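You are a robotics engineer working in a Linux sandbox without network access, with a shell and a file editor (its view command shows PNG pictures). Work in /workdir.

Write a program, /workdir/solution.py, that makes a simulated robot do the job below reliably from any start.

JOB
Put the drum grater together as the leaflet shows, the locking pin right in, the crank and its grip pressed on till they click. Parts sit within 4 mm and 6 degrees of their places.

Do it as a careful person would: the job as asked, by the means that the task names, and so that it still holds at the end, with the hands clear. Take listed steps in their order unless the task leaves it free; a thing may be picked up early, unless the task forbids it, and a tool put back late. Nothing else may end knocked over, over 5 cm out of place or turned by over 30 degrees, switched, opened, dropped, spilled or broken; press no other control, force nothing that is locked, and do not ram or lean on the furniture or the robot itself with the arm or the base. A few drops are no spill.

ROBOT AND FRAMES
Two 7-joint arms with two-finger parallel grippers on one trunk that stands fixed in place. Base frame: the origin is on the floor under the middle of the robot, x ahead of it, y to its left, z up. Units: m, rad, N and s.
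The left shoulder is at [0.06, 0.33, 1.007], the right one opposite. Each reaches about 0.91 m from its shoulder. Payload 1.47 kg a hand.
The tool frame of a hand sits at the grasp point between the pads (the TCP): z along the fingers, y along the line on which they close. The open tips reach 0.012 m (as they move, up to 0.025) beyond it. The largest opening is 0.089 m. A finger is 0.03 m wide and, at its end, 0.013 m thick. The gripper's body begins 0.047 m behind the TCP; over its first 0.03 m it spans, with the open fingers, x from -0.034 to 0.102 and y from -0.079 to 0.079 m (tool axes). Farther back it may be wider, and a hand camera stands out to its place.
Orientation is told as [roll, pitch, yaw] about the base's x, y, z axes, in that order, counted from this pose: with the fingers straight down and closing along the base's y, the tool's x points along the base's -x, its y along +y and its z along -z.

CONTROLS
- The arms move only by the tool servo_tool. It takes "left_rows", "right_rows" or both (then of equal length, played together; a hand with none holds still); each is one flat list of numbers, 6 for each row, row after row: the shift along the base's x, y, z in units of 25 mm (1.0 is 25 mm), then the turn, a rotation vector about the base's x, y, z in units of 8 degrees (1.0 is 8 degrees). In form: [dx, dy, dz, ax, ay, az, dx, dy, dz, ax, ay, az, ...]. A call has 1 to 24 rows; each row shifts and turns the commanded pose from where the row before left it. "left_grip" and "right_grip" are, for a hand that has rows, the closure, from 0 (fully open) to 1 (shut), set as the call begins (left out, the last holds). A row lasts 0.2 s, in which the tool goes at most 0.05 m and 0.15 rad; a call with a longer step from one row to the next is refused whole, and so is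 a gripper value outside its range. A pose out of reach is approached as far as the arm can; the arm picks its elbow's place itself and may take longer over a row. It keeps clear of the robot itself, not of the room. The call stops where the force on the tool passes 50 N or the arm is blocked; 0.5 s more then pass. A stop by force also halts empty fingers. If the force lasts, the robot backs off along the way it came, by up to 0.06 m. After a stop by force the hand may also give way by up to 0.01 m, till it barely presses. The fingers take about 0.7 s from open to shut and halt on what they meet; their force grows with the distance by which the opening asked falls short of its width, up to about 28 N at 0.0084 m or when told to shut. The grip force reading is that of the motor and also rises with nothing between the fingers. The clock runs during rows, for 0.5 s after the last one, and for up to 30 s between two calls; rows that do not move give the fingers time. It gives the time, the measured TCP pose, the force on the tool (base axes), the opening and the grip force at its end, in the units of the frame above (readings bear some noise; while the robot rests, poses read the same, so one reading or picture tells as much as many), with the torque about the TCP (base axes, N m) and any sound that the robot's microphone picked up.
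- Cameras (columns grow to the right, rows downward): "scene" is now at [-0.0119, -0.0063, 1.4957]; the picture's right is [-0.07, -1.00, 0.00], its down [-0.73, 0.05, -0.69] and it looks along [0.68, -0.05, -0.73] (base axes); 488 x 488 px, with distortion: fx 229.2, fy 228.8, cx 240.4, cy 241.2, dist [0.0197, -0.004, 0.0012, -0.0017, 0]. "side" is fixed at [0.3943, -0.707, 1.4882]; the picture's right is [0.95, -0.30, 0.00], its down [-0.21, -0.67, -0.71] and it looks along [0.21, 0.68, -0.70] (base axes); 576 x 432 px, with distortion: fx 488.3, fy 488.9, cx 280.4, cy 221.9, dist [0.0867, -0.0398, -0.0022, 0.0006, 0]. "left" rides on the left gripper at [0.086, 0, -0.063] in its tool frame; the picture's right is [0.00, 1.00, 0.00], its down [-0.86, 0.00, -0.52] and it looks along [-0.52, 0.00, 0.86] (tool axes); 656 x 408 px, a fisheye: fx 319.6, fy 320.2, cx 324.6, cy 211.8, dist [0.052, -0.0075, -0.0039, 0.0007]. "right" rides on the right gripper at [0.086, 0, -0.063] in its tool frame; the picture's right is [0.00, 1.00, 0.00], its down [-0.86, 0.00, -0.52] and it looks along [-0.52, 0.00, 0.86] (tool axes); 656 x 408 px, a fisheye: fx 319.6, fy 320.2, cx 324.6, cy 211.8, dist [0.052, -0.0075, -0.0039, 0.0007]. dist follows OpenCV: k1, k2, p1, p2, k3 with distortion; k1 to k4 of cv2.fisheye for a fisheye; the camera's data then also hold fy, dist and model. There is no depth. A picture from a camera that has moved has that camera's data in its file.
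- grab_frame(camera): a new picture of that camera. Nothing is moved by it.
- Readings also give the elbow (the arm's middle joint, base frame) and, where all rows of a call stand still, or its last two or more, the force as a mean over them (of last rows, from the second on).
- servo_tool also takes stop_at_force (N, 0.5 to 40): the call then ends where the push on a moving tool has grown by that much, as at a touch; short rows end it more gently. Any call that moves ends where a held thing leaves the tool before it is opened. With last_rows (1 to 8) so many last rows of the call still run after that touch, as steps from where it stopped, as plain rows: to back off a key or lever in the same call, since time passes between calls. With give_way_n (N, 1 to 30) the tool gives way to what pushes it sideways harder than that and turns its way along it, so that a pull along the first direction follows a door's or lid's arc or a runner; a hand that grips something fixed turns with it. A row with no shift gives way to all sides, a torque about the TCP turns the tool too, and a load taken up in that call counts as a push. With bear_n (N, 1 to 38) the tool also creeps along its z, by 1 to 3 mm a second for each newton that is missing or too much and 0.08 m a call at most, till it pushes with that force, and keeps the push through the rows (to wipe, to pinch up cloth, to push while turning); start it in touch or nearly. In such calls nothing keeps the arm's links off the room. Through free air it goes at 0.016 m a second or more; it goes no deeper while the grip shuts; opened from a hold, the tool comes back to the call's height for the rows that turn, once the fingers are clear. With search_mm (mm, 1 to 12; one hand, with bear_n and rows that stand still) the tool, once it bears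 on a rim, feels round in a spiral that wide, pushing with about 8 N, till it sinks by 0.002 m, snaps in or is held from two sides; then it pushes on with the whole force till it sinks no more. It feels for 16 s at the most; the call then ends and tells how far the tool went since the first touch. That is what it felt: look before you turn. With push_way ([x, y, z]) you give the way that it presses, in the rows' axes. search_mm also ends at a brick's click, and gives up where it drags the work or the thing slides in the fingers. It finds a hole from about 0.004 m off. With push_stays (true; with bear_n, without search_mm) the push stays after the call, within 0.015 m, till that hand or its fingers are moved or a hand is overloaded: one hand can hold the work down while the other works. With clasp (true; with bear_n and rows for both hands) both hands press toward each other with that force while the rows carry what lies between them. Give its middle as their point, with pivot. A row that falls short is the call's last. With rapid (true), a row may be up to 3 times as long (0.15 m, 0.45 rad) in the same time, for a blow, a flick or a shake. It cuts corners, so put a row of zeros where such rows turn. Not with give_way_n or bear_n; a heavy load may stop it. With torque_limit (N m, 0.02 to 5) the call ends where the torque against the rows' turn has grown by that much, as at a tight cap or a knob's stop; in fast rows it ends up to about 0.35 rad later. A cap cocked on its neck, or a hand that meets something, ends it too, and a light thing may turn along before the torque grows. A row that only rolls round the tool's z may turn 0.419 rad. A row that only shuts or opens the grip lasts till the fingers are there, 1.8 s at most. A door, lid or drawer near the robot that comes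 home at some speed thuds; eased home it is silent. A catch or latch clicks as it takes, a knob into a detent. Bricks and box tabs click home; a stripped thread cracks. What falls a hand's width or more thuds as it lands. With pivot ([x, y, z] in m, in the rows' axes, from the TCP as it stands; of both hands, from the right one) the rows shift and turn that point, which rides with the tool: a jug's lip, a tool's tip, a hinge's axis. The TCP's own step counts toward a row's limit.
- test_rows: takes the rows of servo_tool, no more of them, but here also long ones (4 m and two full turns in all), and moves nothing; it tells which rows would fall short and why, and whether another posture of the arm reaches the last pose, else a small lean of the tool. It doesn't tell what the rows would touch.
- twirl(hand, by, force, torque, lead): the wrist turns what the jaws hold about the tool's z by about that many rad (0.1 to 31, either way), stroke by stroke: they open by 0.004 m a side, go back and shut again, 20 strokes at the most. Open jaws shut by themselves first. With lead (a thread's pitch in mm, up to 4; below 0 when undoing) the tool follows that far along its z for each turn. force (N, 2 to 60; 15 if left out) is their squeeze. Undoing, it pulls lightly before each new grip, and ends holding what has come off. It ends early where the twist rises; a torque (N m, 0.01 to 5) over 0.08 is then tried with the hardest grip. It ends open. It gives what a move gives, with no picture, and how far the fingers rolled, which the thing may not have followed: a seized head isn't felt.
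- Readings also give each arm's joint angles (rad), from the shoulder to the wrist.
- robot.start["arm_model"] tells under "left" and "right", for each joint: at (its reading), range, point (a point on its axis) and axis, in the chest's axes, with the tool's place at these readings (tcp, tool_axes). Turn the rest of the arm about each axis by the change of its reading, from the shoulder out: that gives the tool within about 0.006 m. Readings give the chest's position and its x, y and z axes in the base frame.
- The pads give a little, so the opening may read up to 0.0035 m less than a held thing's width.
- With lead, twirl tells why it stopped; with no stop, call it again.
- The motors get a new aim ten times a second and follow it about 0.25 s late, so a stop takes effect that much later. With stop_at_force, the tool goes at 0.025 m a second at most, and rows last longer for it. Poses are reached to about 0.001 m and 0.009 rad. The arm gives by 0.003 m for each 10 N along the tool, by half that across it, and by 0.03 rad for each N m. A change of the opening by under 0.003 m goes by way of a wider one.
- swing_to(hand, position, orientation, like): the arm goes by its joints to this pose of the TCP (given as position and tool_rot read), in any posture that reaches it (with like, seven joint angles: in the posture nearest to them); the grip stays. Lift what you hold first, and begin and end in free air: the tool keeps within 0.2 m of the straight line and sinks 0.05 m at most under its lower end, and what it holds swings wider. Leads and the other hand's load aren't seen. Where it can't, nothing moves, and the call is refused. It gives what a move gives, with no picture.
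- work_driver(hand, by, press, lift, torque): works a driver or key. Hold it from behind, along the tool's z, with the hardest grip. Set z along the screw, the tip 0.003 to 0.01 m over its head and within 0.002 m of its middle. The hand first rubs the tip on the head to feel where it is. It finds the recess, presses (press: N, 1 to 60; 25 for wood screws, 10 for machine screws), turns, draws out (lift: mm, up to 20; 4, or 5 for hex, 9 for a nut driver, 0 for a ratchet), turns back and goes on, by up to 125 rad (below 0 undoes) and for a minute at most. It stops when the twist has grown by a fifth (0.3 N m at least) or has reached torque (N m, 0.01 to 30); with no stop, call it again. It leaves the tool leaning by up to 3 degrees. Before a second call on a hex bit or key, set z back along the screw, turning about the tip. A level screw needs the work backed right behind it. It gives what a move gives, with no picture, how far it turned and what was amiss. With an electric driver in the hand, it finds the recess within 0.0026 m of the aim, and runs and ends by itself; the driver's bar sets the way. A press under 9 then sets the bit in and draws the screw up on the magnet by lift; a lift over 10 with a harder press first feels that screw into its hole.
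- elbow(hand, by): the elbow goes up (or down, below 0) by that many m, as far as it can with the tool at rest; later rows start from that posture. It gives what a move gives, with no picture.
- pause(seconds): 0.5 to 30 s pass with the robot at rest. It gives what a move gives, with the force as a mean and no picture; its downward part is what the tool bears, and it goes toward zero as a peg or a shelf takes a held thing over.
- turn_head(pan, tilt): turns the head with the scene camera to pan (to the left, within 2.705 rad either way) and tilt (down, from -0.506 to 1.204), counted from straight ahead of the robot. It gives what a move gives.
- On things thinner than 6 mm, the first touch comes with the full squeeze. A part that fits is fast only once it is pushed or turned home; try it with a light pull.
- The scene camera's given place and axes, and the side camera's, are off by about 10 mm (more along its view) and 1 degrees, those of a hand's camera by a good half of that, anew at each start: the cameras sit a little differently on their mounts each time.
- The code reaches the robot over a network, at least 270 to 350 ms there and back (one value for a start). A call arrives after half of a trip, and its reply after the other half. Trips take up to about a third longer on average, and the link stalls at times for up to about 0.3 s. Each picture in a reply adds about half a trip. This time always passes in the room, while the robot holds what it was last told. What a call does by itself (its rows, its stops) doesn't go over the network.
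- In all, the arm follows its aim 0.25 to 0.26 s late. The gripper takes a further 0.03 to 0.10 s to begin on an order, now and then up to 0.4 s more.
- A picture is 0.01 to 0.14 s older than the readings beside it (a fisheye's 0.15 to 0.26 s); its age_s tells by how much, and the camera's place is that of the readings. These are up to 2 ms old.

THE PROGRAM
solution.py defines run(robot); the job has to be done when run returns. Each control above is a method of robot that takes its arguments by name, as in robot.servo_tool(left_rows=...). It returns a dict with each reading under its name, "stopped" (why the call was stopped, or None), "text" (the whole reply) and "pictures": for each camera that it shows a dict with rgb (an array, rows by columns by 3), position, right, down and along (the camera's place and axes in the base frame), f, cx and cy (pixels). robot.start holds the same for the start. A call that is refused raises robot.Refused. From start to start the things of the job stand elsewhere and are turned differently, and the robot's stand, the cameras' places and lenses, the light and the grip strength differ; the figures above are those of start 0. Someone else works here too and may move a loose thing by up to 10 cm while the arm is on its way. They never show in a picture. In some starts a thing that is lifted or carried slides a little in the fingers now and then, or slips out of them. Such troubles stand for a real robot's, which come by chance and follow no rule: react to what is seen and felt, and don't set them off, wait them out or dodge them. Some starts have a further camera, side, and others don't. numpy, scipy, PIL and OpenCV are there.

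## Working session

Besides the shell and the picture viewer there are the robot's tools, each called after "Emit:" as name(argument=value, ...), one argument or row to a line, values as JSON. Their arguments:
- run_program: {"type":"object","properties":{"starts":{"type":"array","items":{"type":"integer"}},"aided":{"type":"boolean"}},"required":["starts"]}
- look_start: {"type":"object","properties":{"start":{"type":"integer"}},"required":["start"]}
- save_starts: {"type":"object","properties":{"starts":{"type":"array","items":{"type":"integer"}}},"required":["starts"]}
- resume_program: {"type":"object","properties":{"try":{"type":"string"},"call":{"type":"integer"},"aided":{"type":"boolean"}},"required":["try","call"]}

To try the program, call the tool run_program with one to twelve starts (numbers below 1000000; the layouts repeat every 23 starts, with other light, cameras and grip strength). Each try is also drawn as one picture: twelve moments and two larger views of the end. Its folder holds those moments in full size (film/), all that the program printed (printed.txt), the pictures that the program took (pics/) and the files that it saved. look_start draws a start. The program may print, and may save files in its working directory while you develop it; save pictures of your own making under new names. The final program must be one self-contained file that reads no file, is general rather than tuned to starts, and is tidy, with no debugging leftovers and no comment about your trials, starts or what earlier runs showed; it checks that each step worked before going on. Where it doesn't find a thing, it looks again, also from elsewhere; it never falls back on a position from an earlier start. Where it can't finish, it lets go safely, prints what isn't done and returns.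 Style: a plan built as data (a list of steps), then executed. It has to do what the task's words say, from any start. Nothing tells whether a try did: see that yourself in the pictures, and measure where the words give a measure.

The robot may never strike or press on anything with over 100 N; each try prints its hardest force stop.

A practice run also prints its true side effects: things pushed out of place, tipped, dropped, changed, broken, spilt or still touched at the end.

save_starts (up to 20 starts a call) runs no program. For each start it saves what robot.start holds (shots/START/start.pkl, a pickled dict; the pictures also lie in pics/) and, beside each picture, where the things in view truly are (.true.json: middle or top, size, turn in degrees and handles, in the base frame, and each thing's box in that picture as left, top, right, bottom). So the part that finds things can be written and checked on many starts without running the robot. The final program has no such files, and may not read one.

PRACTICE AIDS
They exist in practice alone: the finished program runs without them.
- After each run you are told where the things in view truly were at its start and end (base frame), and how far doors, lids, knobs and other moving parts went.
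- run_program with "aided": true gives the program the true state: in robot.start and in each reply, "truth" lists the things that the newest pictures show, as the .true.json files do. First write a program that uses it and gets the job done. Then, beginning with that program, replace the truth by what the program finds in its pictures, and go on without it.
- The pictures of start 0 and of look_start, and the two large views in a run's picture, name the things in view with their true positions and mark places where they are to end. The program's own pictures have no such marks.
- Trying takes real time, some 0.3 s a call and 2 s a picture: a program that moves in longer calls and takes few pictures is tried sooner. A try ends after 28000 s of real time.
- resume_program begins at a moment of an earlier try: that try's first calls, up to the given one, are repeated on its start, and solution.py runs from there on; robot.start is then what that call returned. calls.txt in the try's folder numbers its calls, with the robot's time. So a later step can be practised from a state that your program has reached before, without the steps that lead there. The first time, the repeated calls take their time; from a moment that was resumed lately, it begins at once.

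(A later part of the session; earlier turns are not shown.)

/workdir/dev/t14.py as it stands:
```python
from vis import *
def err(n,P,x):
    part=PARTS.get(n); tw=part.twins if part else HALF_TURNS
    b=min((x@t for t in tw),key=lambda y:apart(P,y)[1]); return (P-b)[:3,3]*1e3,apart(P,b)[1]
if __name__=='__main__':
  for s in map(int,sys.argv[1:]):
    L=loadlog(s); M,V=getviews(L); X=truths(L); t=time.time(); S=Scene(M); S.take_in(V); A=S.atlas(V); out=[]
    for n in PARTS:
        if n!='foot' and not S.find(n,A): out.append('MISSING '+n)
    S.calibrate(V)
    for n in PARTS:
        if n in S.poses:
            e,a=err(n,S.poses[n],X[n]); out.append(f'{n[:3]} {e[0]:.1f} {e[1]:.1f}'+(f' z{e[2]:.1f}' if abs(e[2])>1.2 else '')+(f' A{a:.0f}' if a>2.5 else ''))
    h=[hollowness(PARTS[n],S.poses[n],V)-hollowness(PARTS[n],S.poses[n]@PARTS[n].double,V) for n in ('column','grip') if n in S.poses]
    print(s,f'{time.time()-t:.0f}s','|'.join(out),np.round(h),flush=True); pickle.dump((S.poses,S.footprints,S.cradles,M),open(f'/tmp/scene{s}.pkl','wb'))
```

```bash
cd /workdir; cat src/i_*.py; cat dev/wrap.py; cat dev/L; cat dev/ed.py
```

```text
# --------------------------------------------------------------------- job

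@dataclass
class Step:
    """One picture of the leaflet.

    seat: where the part ends, in the frame of the part it goes on; way: how it goes in, in the foot's axes;
    run and mouth: mm before the seat where it lines up and where it may first touch;
    force: the push (N) it may take; brace: a part that the other hand holds meanwhile.
    """
    part: str
    action: str = "insert"
    seat: np.ndarray = None
    on: str = "foot"
    way: tuple = (0, 0, -1)
    run: float = 0
    mouth: float = 0
    force: float = 10
    hands: tuple = HANDS
    click: bool = False
    brace: str = None
    finish: str = None


PLAN = [
    Step("foot", "slide"),
    Step("tub", seat=at(-58, 0, 16), run=40, mouth=6),
    Step("column", seat=at(24, 0, 16), run=44, mouth=28),
    Step("housing", seat=at(24, 0, 80), run=48, mouth=32),
    Step("pin", seat=at(24, -15, 95.5) @ rz(90), way=(0, 1, 0), run=72, mouth=47, force=7),
    Step("drum", seat=at(24.3, 0, 146.3), way=(1, 0, 0), run=126, mouth=82, force=8, hands=("left",)),
    Step("crank", seat=at(95, 0, 115.3), way=(-1, 0, 0), run=37, mouth=21, force=18, hands=("right",),
         click=True, brace="drum"),
    Step("grip", seat=at(20.4, 0, -31), on="crank", way=(-1, 0, 0), run=38, mouth=22, force=7, hands=("right",),
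         click=True, finish="hang_crank"),
    Step("hopper", seat=at(24, 0, 187), run=30, mouth=13),
    Step("pusher", seat=at(24, 0, 168), run=68, mouth=33),
]
STEPS = {step.part: step for step in PLAN}
ATTEMPTS = 5


def seeing(position, azimuth, tilt):
    """The tool pose that puts the hand's camera at this position."""
    pose = tool((0, 0, 0), azimuth, tilt)
    return shifted(pose, position - (pose @ CAMERA)[:3, 3])


SURVEY = [{hand: seeing(np.array([x, y * SIDE[hand], 1.11]), azimuth * SIDE[hand], tilt) for hand in HANDS}
          for x, y, azimuth, tilt in ((0.56, 0.15, -90, 31), (0.72, 0.15, -25, 35),
                                      (0.72, 0.42, 5, 35), (0.50, 0.42, 15, 35))]
HOME = SURVEY[-1]


def other(hand):
    return HANDS[1 - HANDS.index(hand)]


class Job:
    """Carries out the steps. loads maps a hand to the part it holds and that part's pose in the tool frame."""

    def __init__(self, robot):
        self.rig = Rig(robot)
        self.scene = Scene(self.rig.mounts)
        self.planner = Planner(self.scene)
        self.loads = {}
        self.first_views = [self.rig.view(hand, robot.start) for hand in HANDS]

    # moving about

    def route(self, hand, goal, opening, then=()):
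        rig = self.rig
        for poses in self.planner.routes(hand, rig.aim[hand], rig.twist(hand), goal, max(opening, rig.opening(hand)),
                                         self.loads.get(hand)):
            if rig.reaches(hand, [*poses, *then]):
                return poses
        return None

    def checked_route(self, hand, goal, opening, then=()):
        """A route that the arm can follow, if need be after unwinding it at the side."""
        poses = self.route(hand, goal, opening, then)
        if poses is None:
            aside = np.array([0.45, 0.33 * SIDE[hand], 1.05])
            retreat = self.route(hand, frame(aside, self.rig.aim[hand][:3, :3]), opening)
            if retreat:
                self.rig.follow({hand: retreat})
            else:
                self.rig.go(hand, pulled_in(hand, shifted(self.rig.aim[hand], UP * 0.1)))
            self.rig.unwind(hand, tool(aside, SIDE[hand] * np.clip(wrist(hand, goal)[1], -140, 140)))
            poses = self.route(hand, goal, opening, then)
        if poses is None:
            raise Setback(f"the {hand} arm can't get there")
        return poses

    def travel(self, goals, opening=None, then=()):
        """Takes hands to their goals over everything on the table."""
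        paths = {hand: self.checked_route(hand, goal, opening or 0, then) for hand, goal in goals.items()}
        stopped = self.rig.follow(paths, opening)
        for hand, goal in goals.items():
            metres, degrees = apart(self.rig.pose(hand), goal)
            if stopped or metres > 0.02 or degrees > 6:
                raise Setback(f"the {hand} hand did not arrive: {stopped}")
            if hand in self.loads and self.rig.opening(hand) < 4 * MM:
                raise Setback("the part slipped out of the fingers")

    def go_home(self, *hands):
        away = [hand for hand in hands if apart(self.rig.aim[hand], HOME[hand])[0] > 0.02]
        for hand in away:
            self.travel({hand: HOME[hand]})

    # looking

    def survey(self):
        """Looks the whole table over with both hands and finds all that is not yet assembled."""
        scene, views = self.scene, self.first_views
        self.first_views = []
        for goals in SURVEY:
            self.travel(goals, OPEN)
            views += self.rig.look(*HANDS)
        first = not scene.poses
        if not scene.seats:
            scene.take_in(views)
        atlas = scene.atlas(views)
        for name in PARTS:
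            if name != "foot" and name not in scene.seats:
                scene.find(name, atlas)
        if first:
            scene.calibrate(views)

    # handling parts

    def approach(self, move):
        """Brings the hand over the part, and tells whether the part still lies as the move expects."""
        self.go_home(other(move.hand))
        goal = self.scene.poses[move.part] @ move.grasp.pick
        self.travel({move.hand: backed(goal, STANDOFF)}, move.grasp.opening, [goal])
        return self.scene.confirm(move.part, *self.rig.look(move.hand))

    def reach_down(self, hand, goal):
        """Brings the open fingers round a part, and tells whether they got there."""
        rig, start = self.rig, pulled_in(hand, backed(goal, STANDOFF - 10))
        rig.follow({hand: line(rig.aim[hand], start, 0.005, 0.04) + line(start, goal, 0.005)}, stop_at_force=7)
        return apart(rig.pose(hand), goal)[0] < 3.5 * MM

    def shut(self, hand, grasp):
        """Shuts the fingers, and tells whether the part is between them; if not, they open again."""
        self.rig.stay(hand, opening=0)
        if abs(self.rig.opening(hand) - grasp.width) < 4 * MM + 0.15 * (grasp.opening - grasp.width):
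            return True
        self.rig.stay(hand, opening=grasp.opening)
        return False

    def take(self, move):
        """Takes hold of a part. If it is not where it was seen, the hand backs off and finds it again."""
        rig, scene, hand, name = self.rig, self.scene, move.hand, move.part
        goal = scene.poses[name] @ move.grasp.pick
        if self.reach_down(hand, goal):
            if scene.still_there(name, *rig.look(hand)) and self.shut(hand, move.grasp):
                missed = (inv(rig.pose(hand)) @ goal)[:3, 3] * [1, 0, 1]
                self.loads[hand] = name, frame(missed) @ inv(move.grasp.hold)
                return True
        rig.go(hand, pulled_in(hand, backed(goal, STANDOFF)), 0.01)
        rig.go(hand, pulled_in(hand, shifted(rig.aim[hand], UP * 0.06)), opening=OPEN)
        if scene.confirm(name, *rig.look(hand)):
            self.planner.failures[hand, id(move.grasp)] += 1
        return False

    def line_up(self, move, target_now):
        """Carries the part before its target and corrects by sight; gives the tool's goal."""
        hand, name, rig = move.hand, move.part, self.rig
        for _ in range(3):
            view, = rig.look(hand)
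            hold, score = self.scene.fit_held(name, self.loads[hand][1], view)
            if score < 0.33:
                raise Setback(f"the {name} can't be made out in the fingers")
            self.loads[hand] = name, hold
            if move.final:
                self.scene.fit_assembly([view], covers=[(name, view.tool @ hold)])
            goal = target_now() @ inv(hold)
            metres, degrees = apart(rig.aim[hand], shifted(goal, move.entry))
            if metres < 5 * MM and degrees < 4:
                break
            rig.go(hand, shifted(goal, move.entry), 0.005)
        return goal

    def carry(self, move):
        goal = move.target @ inv(self.loads[move.hand][1])
        self.travel({move.hand: shifted(goal, move.entry)}, then=[goal])

    def push(self, hand, goal, entry, mouth, beyond, force):
        """Feeds the part in, slowly where it may touch; gives how many mm it ended short of the goal."""
        rig, left, poses = self.rig, length(entry) / MM, []
        way = -unit(entry)
        while left > -beyond:
            left = max(-beyond, left - (2 if abs(left - mouth) < 7 or left < 8 else 5))
            poses.append(shifted(goal, -way * left * MM))
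        rig.follow({hand: line(rig.aim[hand], shifted(goal, entry), 0.003, 0.03) + poses}, stop_at_force=force)
        return (goal - rig.pose(hand))[:3, 3] @ way / MM

    def release(self, hand):
        """Opens as far as there is room, and draws back along the fingers."""
        rig, scene = self.rig, self.scene
        name, _ = self.loads.pop(hand)
        clouds = scene.clouds(skip=[name]).values()
        for room in (16, 11, 6.5):
            opening = min(OPEN, rig.opening(hand) + room * MM)
            sweep = arm_sweep(hand, [backed(rig.aim[hand], back) for back in (0, 20, 40)], opening)
            if min(gap(sweep, cloud) for cloud in clouds) > 2 * MM:
                break
        rig.stay(hand, opening=opening)
        clear = backed(rig.aim[hand], 35)
        rig.follow({hand: line(rig.aim[hand], clear, 0.008) + line(clear, pulled_in(hand, backed(clear, 30)), 0.015)})

    def set_down(self, move):
        """Puts the held part on its spot."""
        self.carry(move)
        goal = self.line_up(move, lambda: move.target)
        self.push(move.hand, goal, move.entry, 0, 3, 5)
        self.scene.poses[move.part], self.scene.views[move.part] = move.target, []
        self.release(move.hand)

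    def fetch(self, next_move):
        """Makes moves until the final one has its part under the hand."""
        for _ in range(12):
            move = next_move()
            if move is None:
                return None
            if not self.approach(move):
                continue
            if move.part == "foot":
                return move
            if self.take(move):
                self.rig.go(move.hand, shifted(self.rig.aim[move.hand], UP * LIFT), 0.007)
                if move.final:
                    return move
                self.set_down(move)
        raise Setback("the parts keep being in the way")

    # the steps

    def slide(self, step):
        """Slides the foot to where both arms can work on it, tub side to the left."""
        rig, scene, paths = self.rig, self.scene, []

        def next_move():
            move, paths[:] = self.planner.foot_move(PLAN[1:])
            return move and self.planner.unblocking(move)

        for _ in range(4):
            move = self.fetch(next_move)
            if move is None:
                return
            hand, grasp, goal = move.hand, move.grasp, scene.poses["foot"] @ move.grasp.hold
            if grasp.width:
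                if not (self.reach_down(hand, goal) and self.shut(hand, grasp)):
                    raise Setback("the fingers did not get round the foot's socket")
            else:
                self.key_in(hand, goal)
            start = rig.aim[hand] @ inv(paths[0] @ grasp.hold)
            rig.follow({hand: [shifted(pose @ grasp.hold, (start @ pose - pose)[:3, 3] * UP) for pose in paths]})
            rig.stay(hand, 3, give_way_n=2)
            scene.poses["foot"] = rig.pose(hand) @ inv(grasp.hold)
            scene.poses["foot"] = frame([*scene.poses["foot"][:2, 3], TABLE]) @ rz(heading(scene.poses["foot"]))
            rig.stay(hand, opening=grasp.opening)
            rig.go(hand, backed(rig.aim[hand], 35), 0.005)
            rig.go(hand, backed(rig.aim[hand], 55), opening=OPEN)
            scene.refit_foot(*rig.look(hand))
        raise Setback("the foot would not slide to its spot")

    def key_in(self, hand, goal):
        """Sets the shut fingers into the foot's socket, like a square key."""
        rig = self.rig
        rig.go(hand, backed(goal, 26), 0.005, stop_at_force=10)
        rig.stay(hand, 5, bear_n=15, search_mm=3)
        if rig.pose(hand)[2, 3] > goal[2, 3] + 4 * MM:
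            rig.go(hand, backed(goal, STANDOFF))
            raise Setback("the fingers did not enter the foot's socket")
        rig.go(hand, backed(rig.aim[hand], 4), 0.002)

    def insert(self, step):
        """Fetches a part and pushes it home."""
        rig, scene, planner = self.rig, self.scene, self.planner
        if step.part not in scene.poses:
            raise Setback(f"the {step.part} was not found")
        move = self.fetch(lambda: planner.next_move(step))
        hand, twin = move.hand, inv(planner.seat(step)) @ move.target
        self.carry(move)
        if step.brace:
            self.brace(other(hand), step.brace)
        for _ in range(3):
            goal = self.line_up(move, lambda: planner.seat(step) @ twin)
            if self.home_in(step, hand, goal, move.entry):
                break
            rig.go(hand, shifted(goal, move.entry), 0.005)
        else:
            raise Setback(f"the {step.part} would not go in")
        scene.seats[step.part] = inv(scene.poses["foot"]) @ planner.seat(step) @ (twin if step.brace else np.eye(4))
        if step.finish:
            getattr(self, step.finish)(hand)
        for holder in (hand, other(hand)):
            if holder in self.loads:
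                self.release(holder)
        self.inspect(step, hand)

    def home_in(self, step, hand, goal, entry):
        """Pushes the lined-up part in, feeling for the hole if it catches; tells whether it is home."""
        rig, way = self.rig, -unit(entry)
        rig.clicked = False
        short = self.push(hand, goal, entry, step.mouth, 1.5, step.force)
        slack = min(6, step.mouth / 2)
        if short > slack and not rig.clicked:
            rig.stay(hand, 3, bear_n=step.force, search_mm=4, push_way=way.tolist())
            short = (goal - rig.pose(hand))[:3, 3] @ way / MM
        for _ in range(5):
            if step.click and not rig.clicked and short < slack and -rig.force(hand) @ way < step.force:
                rig.go(hand, shifted(rig.aim[hand], way * 3 * MM), 0.001, stop_at_force=step.force)
        return rig.clicked if step.click else short < slack

    def brace(self, hand, name):
        """Takes hold of a seated part, so that it stays while another is pressed on it."""
        grasp = PARTS[name].grasps[0]
        goal = self.scene.pose(name) @ grasp.hold
        self.travel({hand: backed(goal, STANDOFF)}, grasp.opening, [goal])
        self.rig.look(hand)
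        if not (self.reach_down(hand, goal) and self.shut(hand, grasp)):
            raise Setback(f"the fingers did not get round the {name}")
        self.loads[hand] = name, inv(grasp.hold)
        self.scene.seats[name] = STEPS[name].seat
        self.rig.go(hand, self.scene.pose(name) @ grasp.hold, 0.001, stop_at_force=4)

    def hang_crank(self, hand):
        """Turns the crank straight down by its grip, and tugs on it: that tests both catches and draws the drum home."""
        rig, scene = self.rig, self.scene
        foot, crank = scene.poses["foot"], scene.seats["crank"]
        hub, outward = apply(foot @ crank, HUB), foot[:3, 0]
        degrees = np.degrees(np.arctan2(crank[1, 2], crank[2, 2]))
        start = rig.aim[hand]
        grip = (start @ self.loads[hand][1])[:3, 3]
        poses = []
        for share in np.linspace(0, 1, int(abs(degrees) / 3) + 2):
            moved = apply(about(hub, turn(outward * np.radians(degrees * share))), grip)
            poses.append(shifted(about(grip, turn(outward * np.radians(np.clip(degrees, -25, 25) * share))) @ start,
                                 moved - grip))
        rig.follow({hand: poses}, stop_at_force=12)
        held = rig.go(hand, shifted(rig.aim[hand], outward * 0.014), 0.001, stop_at_force=4)
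        scene.seats["crank"] = STEPS["crank"].seat
        scene.seats["grip"] = STEPS["crank"].seat @ STEPS["grip"].seat
        rig.go(hand, shifted(rig.aim[hand], -outward * 0.002), 0.001)

    def inspect(self, step, hand):
        """Looks whether the part sits as it should."""
        rig, scene = self.rig, self.scene
        views = rig.look(hand)
        if step.brace:
            self.go_home(other(hand))
            views = []
            for y, azimuth in ((-45, -25), (45, 25)):
                self.travel({hand: scene.poses["foot"] @ seeing(np.array([215, y, 240]) * MM, azimuth, -12)}, OPEN)
                views += rig.look(hand)
        if not scene.sits(step.part, views):
            del scene.seats[step.part]
            raise Setback(f"the {step.part} does not sit right")

    # setbacks

    def let_go(self):
        """Puts down or lets go of whatever the hands hold."""
        for hand in HANDS:
            if hand not in self.loads:
                continue
            name, hold = self.loads[hand]
            if self.rig.opening(hand) < 4 * MM:
                del self.loads[hand]
            elif name in self.scene.seats:
                self.release(hand)
        for hand, (name, hold) in list(self.loads.items()):
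            holding = Grasp(inv(hold), inv(hold), self.rig.opening(hand), OPEN, 0)
            move = self.planner.to_spot(name, [rest for rest, _ in PARTS[name].rests], hands=[hand], holding=holding,
                                        fixed=self.scene.loose())
            self.carry(move)
            self.push(hand, move.target @ inv(hold), move.entry, 0, 15, 5)
            self.release(hand)

    def attempt(self, step):
        """Does a step; after a setback it lets go, looks the table over again and tries anew."""
        for tries in range(ATTEMPTS):
            try:
                if tries or not self.scene.poses:
                    self.let_go()
                    self.survey()
                getattr(self, step.action)(step)
                return True
            except Setback as setback:
                print(f"Setback with the {step.part}: {setback}")
        return False


def run(robot):
    job = Job(robot)
    left = list(PLAN)
    while left and job.attempt(left[0]):
        left.pop(0)
    try:
        job.let_go()
        job.go_home(*HANDS)
    except Setback as setback:
        print(f"Could not clear the hands: {setback}")
    print("Not done: " + ", ".join(step.part for step in left) if left else "The grater is put together.")


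# ---- DEV WRAPPER (not part of the final program)
import pickle as _pk, os as _os, time as _tm, traceback as _tb, copy as _cp
np.set_printoptions(precision=1, suppress=True, linewidth=200)
_LOG = open('log.txt', 'w'); _D = dict(n=0, t=0, truth={}, depth=0, job=None, views=0, tag='')
def _log(*a): print(f"{_D['n']:3d} {_D['t']:5.0f}s", '  ' * _D['depth'] + ' '.join(map(str, a)), file=_LOG, flush=True)
class _Robot:
    def __init__(s, r): s.r = r; s.Refused = r.Refused; s.start = r.start; s.note(r.start)
    def note(s, rep):
        for t in rep.get('truth') or []: _D['truth'][t['name']] = dict(t, n=_D['n'])
        _D['t'] = rep.get('time', _D['t'])
    def __getattr__(s, k):
        def f(**a):
            try: rep = getattr(s.r, k)(**a)
            except s.r.Refused as e: _D['n'] += 1; _log('REFUSED', k, e); raise
            _D['n'] += 1; s.note(rep)
            if k == 'test_rows':
                if 'fall short' in rep['text']: _log('. test', rep['text'][:200].replace('\n', ' '))
            elif k not in ('grab_frame', 'pause'):
                hs = [h for h in HANDS if h + '_rows' in a or a.get('hand') == h or (_D['job'] and h in _D['job'].loads)]
                o = {x: (np.round(v, 2).tolist()) for x, v in a.items() if not x.endswith('_rows') and x != 'hand' and k == 'servo_tool'}
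                extra = [l for l in rep['text'].splitlines() if l.startswith('heard') or 'since the first' in l or 'felt' in l]
                _log('.', k[:5], *[f"{h[0]}x{len(a.get(h + '_rows', [])) // 6} p{np.array(rep[h + '_position']) * 1e3} F{np.array(rep[h + '_ft_force'])} w{rep[h + '_grip_width'] * 1e3:.1f}" for h in hs], *[f"T{np.array(rep[h + '_ft_torque']) * 100}" for h in hs if 'crank' in _D['tag'] or 'grip' in _D['tag']], o or '', (rep["stopped"] or "").replace("the force on the tool changed by as much as was asked", "F").split("; the commanded")[0][:150], *extra)
            return rep
        return f
def _true(name):
    for k, t in _D['truth'].items():
        if k.split()[-1] == name: return t
def _err(name, pose):
    t = _true(name)
    if t is None or name not in PARTS: return ''
    c = apply(pose, SHAPES[name].middle)
    yaw = heading(pose) - t['yaw']
    return f"err{(c - t['centre']) * 1e3} yaw{(yaw + 45) % 90 - 45:.1f} tilt{t['tilt']} (truth of {t['n']})"
def _show(a):
    if isinstance(a, Move):
        job = _D['job']; P = job.scene.poses.get(a.part, a.target) @ a.grasp.pick; Q = a.target @ a.grasp.hold
        f = lambda T: f'{np.degrees(np.arccos(-T[2,2])):.0f}/{wrist(a.hand,T)[1]:.0f}/{length(wrist(a.hand,T)[0]-SHOULDER[a.hand])*1e3:.0f}'
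        return f"<{a.part}{'' if a.final else '*'} {a.hand[0]} c{a.cost:.1f} {f(P)}>{f(Q)} to{a.target[:3,3]*1e3} {heading(a.target):.0f}" + (' ROLL>' if apart(a.grasp.pick, a.grasp.hold)[1] > 1 else '>')
    if isinstance(a, Step): return a.part
    if isinstance(a, (str, bool, np.bool_, int)): return str(a)
    if isinstance(a, float): return f'{a:.2f}'
    if isinstance(a, Guess): return f'score{a.score:.2f} seen{a.seen:.0f}'
    return ''
def _trace(cls, name, after=None):
    f = getattr(cls, name, None)
    if f is None: return
    def g(self, *a, **k):
        if not after: _log(name, *map(_show, a))
        _D['depth'] += 1; old = _D['tag']; t0 = _tm.process_time()
        if cls is Job: _D['tag'] = name + ' ' + ' '.join(x.part if hasattr(x, 'part') else x for x in a if isinstance(x, (str, Move, Step)))
        try: r = f(self, *a, **k)
        except Setback as e:
            if not getattr(e, 'told', 0): e.told = 1; _log('SETBACK', e)
            raise
        finally: _D['depth'] -= 1; _D['tag'] = old
        if after: _log(name, *map(_show, a), '->', after(self, r, *a), f'[{_tm.process_time() - t0:.0f}s]')
        return r
    setattr(cls, name, g)
for _n in 'attempt survey approach reach_down take line_up carry release set_down key_in home_in brace hang_crank inspect let_go review search recover'.split(): _trace(Job, _n)
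_trace(Job, 'push', lambda s, r, *a: f'{r:.1f}')
_trace(Scene, 'confirm', lambda s, r, n, *a: f'{r} ' + _err(n, s.poses[n]))
_trace(Scene, 'still_there', lambda s, r, n, *a: f'{r} ' + _show(s.last) + ' ' + _err(n, s.last.pose))
_trace(Scene, 'find', lambda s, r, n, *a: f'{r} ' + (_err(n, s.poses[n]) if r else ''))
_trace(Scene, 'sits', lambda s, r, n, *a: f'{r} ' + (_err(n, s.pose(n)) if n in s.seats else '') + f" at{(s.seats[n] if n == 'crank' else s.last)[:3,3]*1e3} r{np.degrees(rotvec(s.seats[n] if n == 'crank' else s.last))}")
_trace(Scene, 'refit_foot', lambda s, r, *a: f"{s.poses['foot'][:2,3]*1e3} {heading(s.poses['foot']):.1f} " + _err('foot', s.poses['foot']))
_trace(Scene, 'fit_assembly', lambda s, r, *a: _show(r) + ' ' + _err('foot', s.poses['foot']))
_trace(Scene, 'fit_held', lambda s, r, n, h, v, *a: f'score{r[1]:.2f} d{(apply(r[0], SHAPES[n].middle) - apply(h, SHAPES[n].middle))*1e3} r{np.degrees(rotvec(r[0] @ inv(h)))} ' + _err(n, v.tool @ r[0]))
_trace(Planner, 'next_move', lambda s, r, *a: _show(r))
_trace(Planner, 'foot_move', lambda s, r, *a: _show(r[0]))
_view_init = View.__init__
def _vi(s, picture, hand, tool_pose, opening, mounts):
    _view_init(s, picture, hand, tool_pose, opening, mounts); s.raw = (dict(picture), hand, tool_pose, opening, mounts)
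View.__init__ = _vi
View.__reduce__ = lambda s: (_mkview, s.raw)
def _mkview(*a): return View(*a)
_rig_view = Rig.view
def _rv(s, hand, reply):
    v = _rig_view(s, hand, reply); job = _D['job']
    with open('views.pkl', 'ab') as f:
        _pk.dump(dict(pic=v.raw[0], hand=hand, tool=v.tool, w=v.opening, mounts=_cp.deepcopy(s.mounts), n=_D['n'], tag=_D['tag'], truth=reply.get('truth'),
                      poses=dict(job.scene.poses) if job else {}, seats=dict(job.scene.seats) if job else {}, loads=dict(job.loads) if job else {}), f)
    v.index = _D['views']; _log(f"view#{_D['views']} {hand}"); _D['views'] += 1
    return v
Rig.view = _rv
_attempt = Job.attempt
def _at(s, step, *a):
    _D['job'] = s
    _pk.dump(dict(step=step.part, poses=s.scene.poses, seats=s.scene.seats, footprints=s.scene.footprints, cradles=s.scene.cradles, mounts=s.rig.mounts, aim=s.rig.aim,
                  views={n: [v.raw[:4] for v in vs if hasattr(v, 'raw')] for n, vs in s.scene.views.items()}, reading={k: v for k, v in s.rig.reading.items() if k != 'pictures'}), open(f"state_{_D['n']}_{step.part}.pkl", 'wb'))
    return _attempt(s, step, *a)
Job.attempt = _at
_run = run
def run(robot):
    if _RESUME:
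        st = _pk.load(open(_RESUME, 'rb')); init = Job.__init__
        def _init(s, r):
            v = Rig.view; Rig.view = lambda *a: None
            r.start = dict(st['reading'], **r.start); init(s, r); Rig.view = v; s.first_views = []
            s.rig.mounts.update(st['mounts']); s.rig.aim = st['aim']; made = {}
            s.scene.poses, s.scene.seats, s.scene.footprints, s.scene.cradles = st['poses'], st['seats'], st['footprints'], st['cradles']
            s.scene.views = {n: [made.get(id(v[0])) or made.setdefault(id(v[0]), View(*v, s.rig.mounts)) for v in vs] for n, vs in st['views'].items()}
        Job.__init__ = _init; _D['n'] = int(_RESUME.split('_')[-2])
        at0 = Job.attempt; on = []
        def _skip(s, step, *a):
            if step.part == st['step']: on.append(1)
            return at0(s, step, *a) if on else True
        Job.attempt = _skip
    try: _run(_Robot(robot))
    except Exception: _log(_tb.format_exc()); print(_tb.format_exc()[-600:])
    _log('END')
#!/bin/bash
sed -e 's/the force on the tool changed.*//' -e 's/(truth of [0-9]*)//' -e 's/ \[[0-9]*s\]$//' -e 's/<.*>//' -e "s/{'[a-z]*_grip[^}]*}//" -e "s/{'stop_at_force': \([0-9.]*\)}/sf\1/" -e 's/  */ /g' /workdir/runs/$1/log.txt | grep -v "view#" | cut -c1-200
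def sub(f,a,b):
    import glob
    f=glob.glob('/workdir/src/'+f+'_*.py')[0] if len(f)==1 else '/workdir/'+f
    s=open(f).read(); assert s.count(a)==1,(f,a,s.count(a)); open(f,'w').write(s.replace(a,b))
def between(f,a,b,new):
    import glob
    f=glob.glob('/workdir/src/'+f+'_*.py')[0] if len(f)==1 else '/workdir/'+f
    s=open(f).read(); assert s.count(a)==1,(f,a,s.count(a)); i=s.index(a); j=s.index(b,i+1) if b else len(s); open(f,'w').write(s[:i]+new+s[j:])
```

View /workdir/start0/pics/000_side.png

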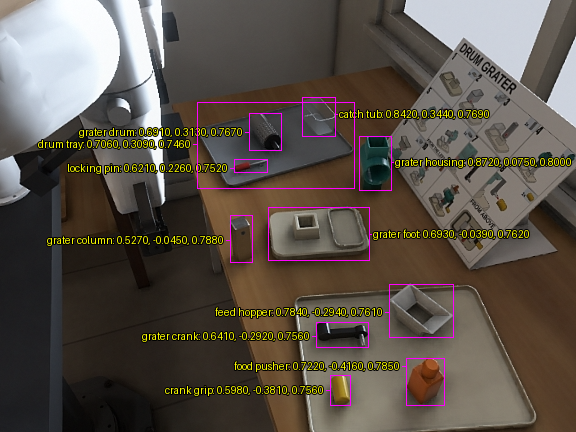

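```bash
cd /workdir; cat dev/vis.py dev/sv.py dev/t15.py dev/t17.py; ls runs | tail -40; ls /tmp/*.pkl | head -50
```

```text
import sys,pickle,glob,time
for f in sorted(glob.glob('/workdir/src/[a-i]_*.py')): exec(compile(open(f).read(),f,'exec'))
np.set_printoptions(precision=2,suppress=True,linewidth=170)
def loadlog(s): return pickle.load(open(glob.glob(f'/workdir/runs/0[12][90]_start{s}/log.pkl')[0],'rb'))
def truths(L):
    T={t['name']:t for l in L for t in l['truth']}; X={}
    for name,t in T.items():
        n=name.split()[-1]; c=np.array(t['centre'])
        if n=='pin': X[n]=frame(c)@rz(t['yaw']+90)
        elif n=='drum': X[n]=frame(c)@rz(T['drum tray']['yaw'])
        elif n=='grip': X[n]=frame(c)@rz(T['crank tray']['yaw'])
        elif n=='crank': X[n]=frame(c)@rz(t['yaw']-90)@rx(90)
        elif n=='tray': X[name]=frame([c[0],c[1],0.74])@rz(t['yaw'])
        elif n in SHAPES: X[n]=frame([c[0],c[1],t['foot_top_z'][0]])@rz(t['yaw'])
    return X
def getviews(L):
    M={h:np.eye(4) for h in HANDS}
    return M,[View(l['pic'],l['hand'],l['tool'],l['w'],M) for l in L]
def shp(n): return SHAPES[n.split()[-1]]
def overlay(v,items,Z=2,mask=True):
    im=cv2.resize((255*(v.rgb/255)**.75).astype(np.uint8),None,fx=Z,fy=Z,interpolation=cv2.INTER_CUBIC)
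    if mask: im[cv2.resize(v.free,None,fx=Z,fy=Z,interpolation=cv2.INTER_NEAREST)==0,1]//=2
    for s,X in items:
        i=Guess(s,X,[]).visible(v)
        for a in (v.pixel(apply(X,s.points[i]))+.5)*Z-.5: cv2.circle(im,tuple(np.round(a*8).astype(int)),6,(0,255,0),-1,cv2.LINE_AA,3)
    return im
def save(im,n='a'): cv2.imwrite(f'/workdir/pics/{n}.png',im[:,:,::-1])
def crop(v,s,X,size=330,draw=True,r=None):
    c=apply(X,s.middle); p=v.pixel(c); r=r or 1.15*s.radius/length(c-v.eye)*330; Z=size/(2*r)
    A=np.array([[Z,0,size/2-Z*p[0]],[0,Z,size/2-Z*p[1]]]); im=cv2.warpAffine((255*(v.rgb/255)**.7).astype(np.uint8),A,(size,size),flags=cv2.INTER_CUBIC)
    if draw:
        for a in v.pixel(apply(X,s.points[Guess(s,X,[]).visible(v)]))@A[:,:2].T+A[:,2]: cv2.circle(im,tuple(np.round(a*8).astype(int)),7,(0,255,0),-1,cv2.LINE_AA,3)
    return im
def grid(T,n):
    T=T+[T[0]*0]*(-len(T)%n); return np.vstack([np.hstack(T[i:i+n]) for i in range(0,len(T),n)])
def loadviews(run):
    L=[]
    with open(glob.glob(f'/workdir/runs/{run}/views.pkl')[0],'rb') as f:
        while True:
            try: L.append(pickle.load(f))
            except EOFError: return L
def mk(l,M=None): return View(l['pic'],l['hand'],l['tool'],l['w'],M or l['mounts'])
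def scene_of(l):
    S=Scene(l['mounts']); S.poses,S.seats=dict(l['poses']),dict(l['seats']); return S
def shot(l,Z=1,draw=True):
    v=mk(l); S=scene_of(l); items=[(shape_of(n),S.pose(n)) for n in {*S.poses,*S.seats} if n not in [a for a,_ in l['loads'].values()] and n in PARTS]
    items+=[(SHAPES[n],v.tool@h) for hand,(n,h) in l['loads'].items() if hand==v.hand]
    im=overlay(v,items if draw else [],Z,False); cv2.putText(im,f"{l['n']} {l['tag']}",(5,15),0,.5,(255,255,0),1); return im
from vis import *
# sv.py run Z draw idx...
L=loadviews(sys.argv[1]); Z=int(sys.argv[2]); save(grid([shot(L[int(i)],Z,sys.argv[3]=='1') for i in sys.argv[4:]],2 if Z==1 else 1))
from vis import *
def show(m):
    P=S.poses[m.part]@m.grasp.pick; Q=m.target@m.grasp.hold
    f=lambda T:f'{np.degrees(np.arccos(-T[2,2])):.0f}/{wrist(m.hand,T)[1]:.0f}/{length(wrist(m.hand,T)[0]-SHOULDER[m.hand])*1e3:.0f}'
    return f"{m.part[:3]}{'' if m.final else '*'} {m.hand[0]} c{m.cost:.1f} {f(P)}>{f(Q)}"+(' ROLL' if apart(m.grasp.pick,m.grasp.hold)[1]>1 else '')
for s in map(int,sys.argv[1:]):
    poses,fp,cr,M=pickle.load(open(f'/tmp/scene{s}.pkl','rb')); S=Scene(M); S.poses,S.footprints,S.cradles=poses,fp,cr; PL=Planner(S); out=[]; t=time.time()
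    try:
        for k in range(8):
            m,path=PL.foot_move(PLAN[1:])
            if m is None: break
            m=PL.unblocking(m); out.append(show(m)+(f' [{m.target[:2,3]} {heading(m.target):.0f} {len(path)} {"pinch" if m.grasp.width else ""}]' if m.final else '')); S.poses[m.part]=m.target
        for st in PLAN[1:]:
            for k in range(6):
                m=PL.next_move(st)
                if not m.final or m.cost>4: out.append(show(m))
                S.poses[m.part]=m.target
                if m.final: S.seats[st.part]=inv(S.poses['foot'])@PL.seat(st); break
    except Setback as e: out.append('FAIL '+str(e))
    print(s%23,f'{time.time()-t:.0f}s',' | '.join(out),flush=True)
from vis import *
from t14 import err
def tpose(t,est,n):
    """truth-anchored pose: est with its middle/yaw replaced"""
    S=shape_of(n); c=apply(est,S.middle); P=shifted(est,[t['centre'][0]-c[0],t['centre'][1]-c[1],0])
    if n not in ('drum','grip'):
        d=(heading(P)-t['yaw']+45)%90-45; P=about(apply(P,S.middle),rz(-d))@P
    return P
def tr(l,n):
    k={'left tray':'drum tray','right tray':'crank tray'}.get(n,n)
    return next((t for t in l['truth'] if t['name'].endswith(k)),None)
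def sightings(L,M,scale=1):
    G=[]; V=[mk(l,M) for l in L[:10]]
    for v in V: v.focal=v.focal*scale
    first=L[10]['poses']
    for n,p in first.items():
        t=tr(L[9],n) or tr(L[5],n) or tr(L[3],n)
        if n!='leaflet' and t: G.append(Guess(shape_of(n),tpose(t,p,n),nearest_views(V,p[:3,3],8),slack=(.35,.35,.01,.01,.01,.35 if n not in('drum','grip') else 3)))
    near=[]
    for l in L[10:]:
        w=l['tag'].split()
        if w and w[0] in('approach','take') and w[1] in l['poses']:
            n=w[1]; t=tr(l,n); p=l['poses'][n]
            if t and length((apply(p,shape_of(n).middle)-t['centre']))<0.006:
                v=mk(l,M); v.focal=v.focal*scale; near.append(Guess(shape_of(n),tpose(t,p,n),[v],slack=(.35,.35,.01,.01,.01,.35 if n not in('drum','grip') else 3)))
    return G,near
f=lambda M:' '.join(f"{h[0]} {M[h][:3,3]*1e3}{np.degrees(rotvec(M[h]))}" for h in HANDS)
if __name__=='__main__':
  for run in sys.argv[1:]:
    L=loadviews(run); print(run,'own      ',f(L[10]['mounts']))
    for scale in (0.99,0.995,1,1.005,1.01):
        M={h:m.copy() for h,m in L[10]['mounts'].items()}; G,N=sightings(L,M,scale); fit(G+N,(4,3,2,1.5,1.1,.9,.9),M)
        print(f'  {scale:.3f} {np.average([g.score for g in G],weights=[g.seen for g in G]):.4f} {np.average([g.score for g in N],weights=[g.seen for g in N]):.4f}',f(M),flush=True)
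016_start10
017_start10
018_start0
019_start23
019_start24
019_start25
019_start26
019_start27
019_start28
019_start29
019_start30
019_start31
019_start32
019_start33
019_start34
020_start35
020_start36
020_start37
020_start38
020_start39
020_start40
020_start41
020_start42
020_start43
020_start44
020_start45
021_start11
021_start17
022_start11
022_start17
022_start18
022_start4
023_start0
023_start1
023_start2
023_start3
023_start5
023_start6
023_start8
023_start9
/tmp/scene23.pkl
/tmp/scene24.pkl
/tmp/scene25.pkl
/tmp/scene26.pkl
/tmp/scene27.pkl
/tmp/scene28.pkl
/tmp/scene29.pkl
/tmp/scene30.pkl
/tmp/scene31.pkl
/tmp/scene32.pkl
/tmp/scene33.pkl
/tmp/scene34.pkl
/tmp/scene35.pkl
/tmp/scene36.pkl
/tmp/scene37.pkl
/tmp/scene38.pkl
/tmp/scene39.pkl
/tmp/scene40.pkl
/tmp/scene41.pkl
/tmp/scene42.pkl
/tmp/scene43.pkl
/tmp/scene44.pkl
/tmp/scene45.pkl
```

```bash
cd /workdir; dev/L 023_start8 | grep -v "^ *[0-9]* *[0-9]*s *\. servo [lr]x[0-9]* p\[[^]]*\] F\[[^]]*\] w[0-9.]* *$" | tail -150 | cut -c1-170
```

```text
153 334s inspect pin left
155 335s fit_assembly -> score0.67 seen531 err[ 1.9 -1.4 0.8] yaw-0.2 tilt0 
155 335s sits pin -> True err[ 4.4 -1.6 0.5] yaw-0.2 tilt92 at[ 23.3 -18. 95.4] r[ 0.5 -0.5 89.9]
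155 335s attempt drum
155 335s next_move drum -> 
155 335s approach 
160 349s confirm drum -> True err[ 1.4 0.3 -0.6] yaw0.1 tilt90 
160 349s take 
160 349s reach_down left 
161 355s . servo lx14 p[615.3 361.9 775.3] F[1.1 0.3 0.2] w61.0 sf7 
163 356s still_there drum -> True score0.46 seen154 err[ 1.1 -0. -0.6] yaw0.1 tilt90 
165 360s carry 
167 365s line_up 
169 366s fit_held drum -> score0.48 d[-0.5 1.1 1.7] r[ 0. 1.3 -0.7] err[ 1.3 -0.3 0.4] yaw6.5 tilt92 
169 366s fit_assembly -> score0.75 seen139 err[ 1. -1.2 0.7] yaw-0.3 tilt0 
169 366s home_in drum left 
170 373s . servo lx24 p[546.8 34.1 893.1] F[-0.7 0.7 -1. ] w46.1 sf8 
171 375s . servo lx8 p[544.1 4.2 894.1] F[0.8 2.4 0.3] w46.1 sf8 
171 375s push left 82 1.50 8 -> -1.3
171 375s release left
173 380s inspect drum left
175 381s fit_assembly -> score0.55 seen706 err[ 1.4 -1.1 0.7] yaw-0.5 tilt0 
175 381s sits drum -> True err[ 1.2 -0.2 1.3] yaw8.5 tilt90 at[ 20.2 0.1 145.8] r[ 0. -0.6 -0.3]
175 381s attempt crank
175 381s next_move crank -> 
175 381s approach 
177 387s . servo lx15 p[ 466.2 410.9 1009.7] F[ 0. 0. -0.3] w62.4 T[ 1. 0. -2.] 
179 393s . servo rx24 p[ 550.1 -294.2 971.6] F[ 0. 0.4 -0.3] w33.7 T[-1. 3. 2.] 
180 396s . servo rx7 p[ 549.1 -294.7 838. ] F[ 0.4 -0.1 -0.7] w33.7 T[ 0. 3. -4.] 
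182 397s confirm crank -> True err[ 1.6 1.2 -0.3] yaw-0.5 tilt90 
182 397s take 
182 397s reach_down right 
183 402s . servo rx15 p[ 551.5 -309.1 774.5] F[ 0. -0.3 0.4] w33.7 sf7 
185 403s still_there crank -> True score0.62 seen140 err[ 1.4 1.7 -0.3] yaw-0.2 tilt90 
186 405s . servo rx1 p[ 551.8 -309.1 775.4] F[0. 0.8 2.9] w12.1 T[3. 0. 2.] 
187 407s . servo rx3 p[ 551.1 -309.7 795.2] F[-0.5 -0.1 -0.8] w12.1 T[-2. 0. -1.] 
187 407s carry 
189 414s . servo rx24 p[ 554.2 -255.9 956.9] F[-0.9 0. -1.2] w12.1 T[ 2. -1. 1.] 
190 419s . servo rx24 p[ 559.5 -178.8 956.4] F[ 0.4 -0.7 -0.5] w12.1 T[ 0. -2. -1.] 
191 422s . servo rx7 p[ 560.7 -165.7 907.4] F[0.2 0.1 0.7] w12.1 T[-4. 0. 0.] 
191 422s brace left drum
193 426s . servo lx15 p[543.9 10.3 960.9] F[0.7 0.6 0.5] w60.5 rx0 p[ 560.7 -165.8 907.2] F[ 0.6 0.3 -0.1] w12.1 
195 427s reach_down left 
196 432s . servo lx15 p[543.2 8.1 892.9] F[ 0.2 -0.5 -0.7] w60.5 rx0 p[ 560.7 -165.9 907.2] F[0.4 0.1 0.2] w12.1 sf7 
197 433s . servo lx1 p[543. 8.2 893.1] F[-1.5 -0.5 -0.7] w45.7 rx0 p[ 560.7 -165.9 907.2] F[ 0. 0.8 -0.7] w12.1 
198 435s . servo lx5 p[542.7 3.7 894.4] F[0.4 1.3 1.1] w45.7 rx0 p[ 560.7 -165.9 907.2] F[ 0.4 -0.2 0.1] w12.1 sf4 
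198 435s line_up 
200 437s fit_held crank -> score0.64 d[0.2 0.7 0.8] r[ 0.1 -2.3 1. ] err[0.7 0.5 0.2] yaw-0.8 tilt90 
200 437s fit_assembly -> score0.51 seen489 err[ 1.5 -2.3 0.7] yaw-0.9 tilt0 
200 437s home_in crank right 
201 442s . servo lx0 p[542.5 3.9 894.1] F[-0.3 2.7 1.8] w45.7 rx16 p[ 563.8 -128.4 906.9] F[ 0.2 -1.1 -0.2] w12.1 sf18 
201 442s push right 21 1.50 18 -> -1.4
202 443s . servo lx0 p[542.3 4.9 893.4] F[-1.4 4.4 1.5] w45.7 rx3 p[ 564.7 -126.8 906.3] F[ 0.9 -3.2 -0.2] w12.1 T[-2. 2. 9.] T[ -6. 1. -22.] sf18 heard: snap
202 443s release right
203 444s . servo lx0 p[542.6 5.2 893.5] F[-2. 4.3 1.7] w45.7 rx1 p[ 564.6 -126.3 906.7] F[ 0.2 -3.5 0.3] w17.7 
204 447s . servo lx0 p[542.6 3.8 894.1] F[-0.1 3.4 2.4] w45.7 rx7 p[ 565.8 -125.4 971.6] F[-0.1 -0.2 -0.5] w18.2 
204 447s release left
206 450s inspect crank right
210 456s . servo lx14 p[ 466.6 411.2 1008.7] F[ 0. -0.5 0.2] w61.5 T[2. 2. 2.] 
212 463s . servo rx24 p[ 538.3 -144.9 972.1] F[ 0.3 -0.2 0.5] w88.9 T[ 0. -1. 1.] 
213 468s . servo rx18 p[ 519.7 -161.5 936.9] F[ 0.9 0. -0.3] w88.9 T[ 0. -1. -2.] 
217 472s . servo rx9 p[ 526.5 -160.9 936.1] F[ 0. -0.5 0.8] w88.9 T[ 1. 1. -2.] 
219 474s fit_assembly -> score0.53 seen1288 err[0.2 0.5 0.7] yaw-0.2 tilt0 
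219 474s sits crank -> True err[0. 1. 0.5] yaw-1.3 tilt90 at[ 92.1 -11.3 117.5] r[-22. -0.2 -0.1]
219 474s attempt grip
219 474s next_move grip -> 
219 474s approach 
224 487s confirm pusher -> True err[1.5 0.4 0. ] yaw-0.6 tilt0 
224 487s take 
224 487s reach_down right 
225 492s . servo rx14 p[ 586. -388.5 828.4] F[-0.1 0.1 0.2] w37.0 sf7 
227 493s still_there pusher -> True score0.64 seen181 err[1.5 0.4 0. ] yaw-0.9 tilt0 
229 496s . servo rx3 p[ 586.4 -387.8 848.3] F[-0.3 -0.2 -1.5] w23.2 T[ 0. -1. -1.] 
229 496s set_down 
229 496s carry 
231 499s line_up 
233 500s fit_held pusher -> score0.72 d[1.5 1.4 1.7] r[-0.7 -1.1 0.6] err[1.2 1.7 3.2] yaw-0.7 tilt0 
234 504s . servo rx10 p[ 592.5 -303.2 833.6] F[-0.5 0. 0.6] w23.2 sf5 stopped in row 8 (right hand): F
234 504s push right 0 3 5 -> 3.3
234 504s release right
236 508s next_move grip -> 
236 508s approach 
238 514s . servo rx24 p[ 545. -443.8 883.9] F[ 0. 0.5 -0.6] w37.4 T[ 3. -6. -1.] 
239 515s . servo rx3 p[ 545.2 -444.3 835.6] F[-0.5 0.2 -0.2] w37.4 T[-3. 2. 7.] 
241 517s confirm grip -> True err[-0.2 1. -0.3] yaw-15.3 tilt90 
241 517s take 
241 517s reach_down right 
242 521s . servo rx13 p[ 540.8 -428.3 774.6] F[-0.8 0.4 0.6] w37.4 sf7 
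244 522s still_there grip -> True score0.56 seen94 err[-1. 2. -0.3] yaw-15.4 tilt90 
245 525s . servo rx1 p[ 540.9 -428.3 775.1] F[0.5 0.2 0.7] w23.4 T[ 0. 3. -1.] 
246 526s . servo rx3 p[ 539.1 -427.5 794.9] F[ 0.7 -0.4 0.5] w23.4 T[-1. 0. -1.] 
246 526s carry 
248 531s . servo rx15 p[ 494.5 -190. 847.4] F[-1.3 0.1 -0.2] w23.4 T[1. 0. 0.] 
248 531s line_up 
250 532s fit_held grip -> score0.61 d[-0.2 0.1 -0.3] r[-0. -0.7 -0.1] err[0.2 1.3 0.6] yaw2.0 tilt90 
250 532s fit_assembly -> score0.61 seen142 err[0.3 1.6 0.7] yaw-0.1 tilt0 
250 532s home_in grip right 
251 537s . servo rx15 p[ 498.4 -148.4 847.9] F[-0.2 -0.6 -0.4] w23.4 sf7 
251 537s push right 22 1.50 7 -> -2.4
252 538s . servo rx3 p[ 499.1 -145.9 848.5] F[ 0.8 -3.1 1. ] w23.4 T[ 7. 4. -9.] sf7 heard: snap
252 538s hang_crank right
253 541s . servo rx9 p[ 515. -147.3 842.7] F[-1.1 -1.6 1.3] w23.4 T[ 1. -5. 0.] sf12 
254 545s . servo rx14 p[ 513.9 -158.1 841.9] F[-0.3 1.8 -0.3] w23.4 T[ 8. -2. -2.] sf4 stopped in row 14 (right hand): F
255 546s . servo rx2 p[ 513.2 -155.7 841.5] F[ 0.6 1. -0.2] w23.4 T[ 3. -6. -5.] 
255 546s release right
257 551s inspect grip right
259 552s fit_assembly -> score0.58 seen391 err[0.7 1. 0.7] yaw-0.7 tilt0 
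259 552s sits grip -> True err[-0.7 0.4 1.3] yaw0.3 tilt90 at[115.2 -0.2 84.6] r[ 0. -0.2 -0.2]
259 552s attempt hopper
259 552s next_move hopper -> 
259 552s approach 
263 559s confirm hopper -> True err[ 0.8 0.6 -0. ] yaw0.2 tilt0 
263 559s take 
263 559s reach_down right 
264 565s . servo rx14 p[ 752.1 -388.6 782.1] F[-0.7 0. -0.4] w71.6 sf7 
266 566s still_there hopper -> True score0.42 seen240 err[-0.4 -0.1 -0. ] yaw0.2 tilt0 
268 570s carry 
270 576s line_up 
272 577s fit_held hopper -> score0.54 d[-0.6 0.9 0.1] r[-0.2 1.9 -0.1] err[1.5 0.3 0.1] yaw0.1 tilt0 
272 577s fit_assembly -> score0.56 seen475 err[ 1.9 -0.4 0.7] yaw-0.4 tilt0 
272 577s home_in hopper right 
273 582s . servo rx15 p[535.4 -56.5 966. ] F[-0.1 -0.4 3.4] w57.6 sf10 
273 582s push right 13 1.50 10 -> 0.1
273 582s release right
275 586s inspect hopper right
277 587s fit_assembly -> score0.56 seen285 err[2.5 0.3 0.7] yaw0.1 tilt0 
277 587s sits hopper -> True err[ 2. 1.4 -0. ] yaw0.1 tilt0 at[ 25.4 -0.7 186.6] r[-0.1 1.4 -0.6]
277 587s attempt pusher
277 587s next_move pusher -> 
277 587s approach 
281 594s confirm pusher -> True err[-0.2 0. 0. ] yaw1.5 tilt0 
281 594s take 
281 594s reach_down right 
282 599s . servo rx13 p[ 591.2 -301.9 829.6] F[-0.8 0.1 0.2] w37.3 sf7 
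284 600s still_there pusher -> True score0.59 seen153 err[-0.2 -0.1 0. ] yaw2.7 tilt0 
286 604s carry 
288 609s line_up 
290 610s fit_held pusher -> score0.65 d[ 1.6 -0.5 -1.9] r[ 0.4 -1. -0.6] err[1.5 0.4 2.7] yaw1.9 tilt1 
290 610s fit_assembly -> score0.59 seen626 err[ 0.5 -1.5 0.7] yaw-0.2 tilt0 
293 614s fit_held pusher -> score0.66 d[-0.3 -0.1 0.3] r[ 0.1 0.1 -0.2] err[0.7 0.1 2.1] yaw2.2 tilt1 
293 614s fit_assembly -> score0.61 seen601 err[ 0.2 -1.7 0.7] yaw-0.2 tilt0 
293 614s home_in pusher right 
294 620s . servo rx21 p[531.6 -60.4 994.2] F[0.1 0. 4.7] w23.7 sf10 
294 620s push right 33 1.50 10 -> 2.0
294 620s release right
296 624s inspect pusher right
298 626s fit_assembly -> score0.57 seen649 err[ 0.5 -1.1 0.7] yaw-0.6 tilt0 
298 626s sits pusher -> True err[-0.3 1. -0. ] yaw1.4 tilt1 at[ 24.7 1.5 168.7] r[ 0.2 0.4 -0.1]
298 626s let_go
300 630s END
```

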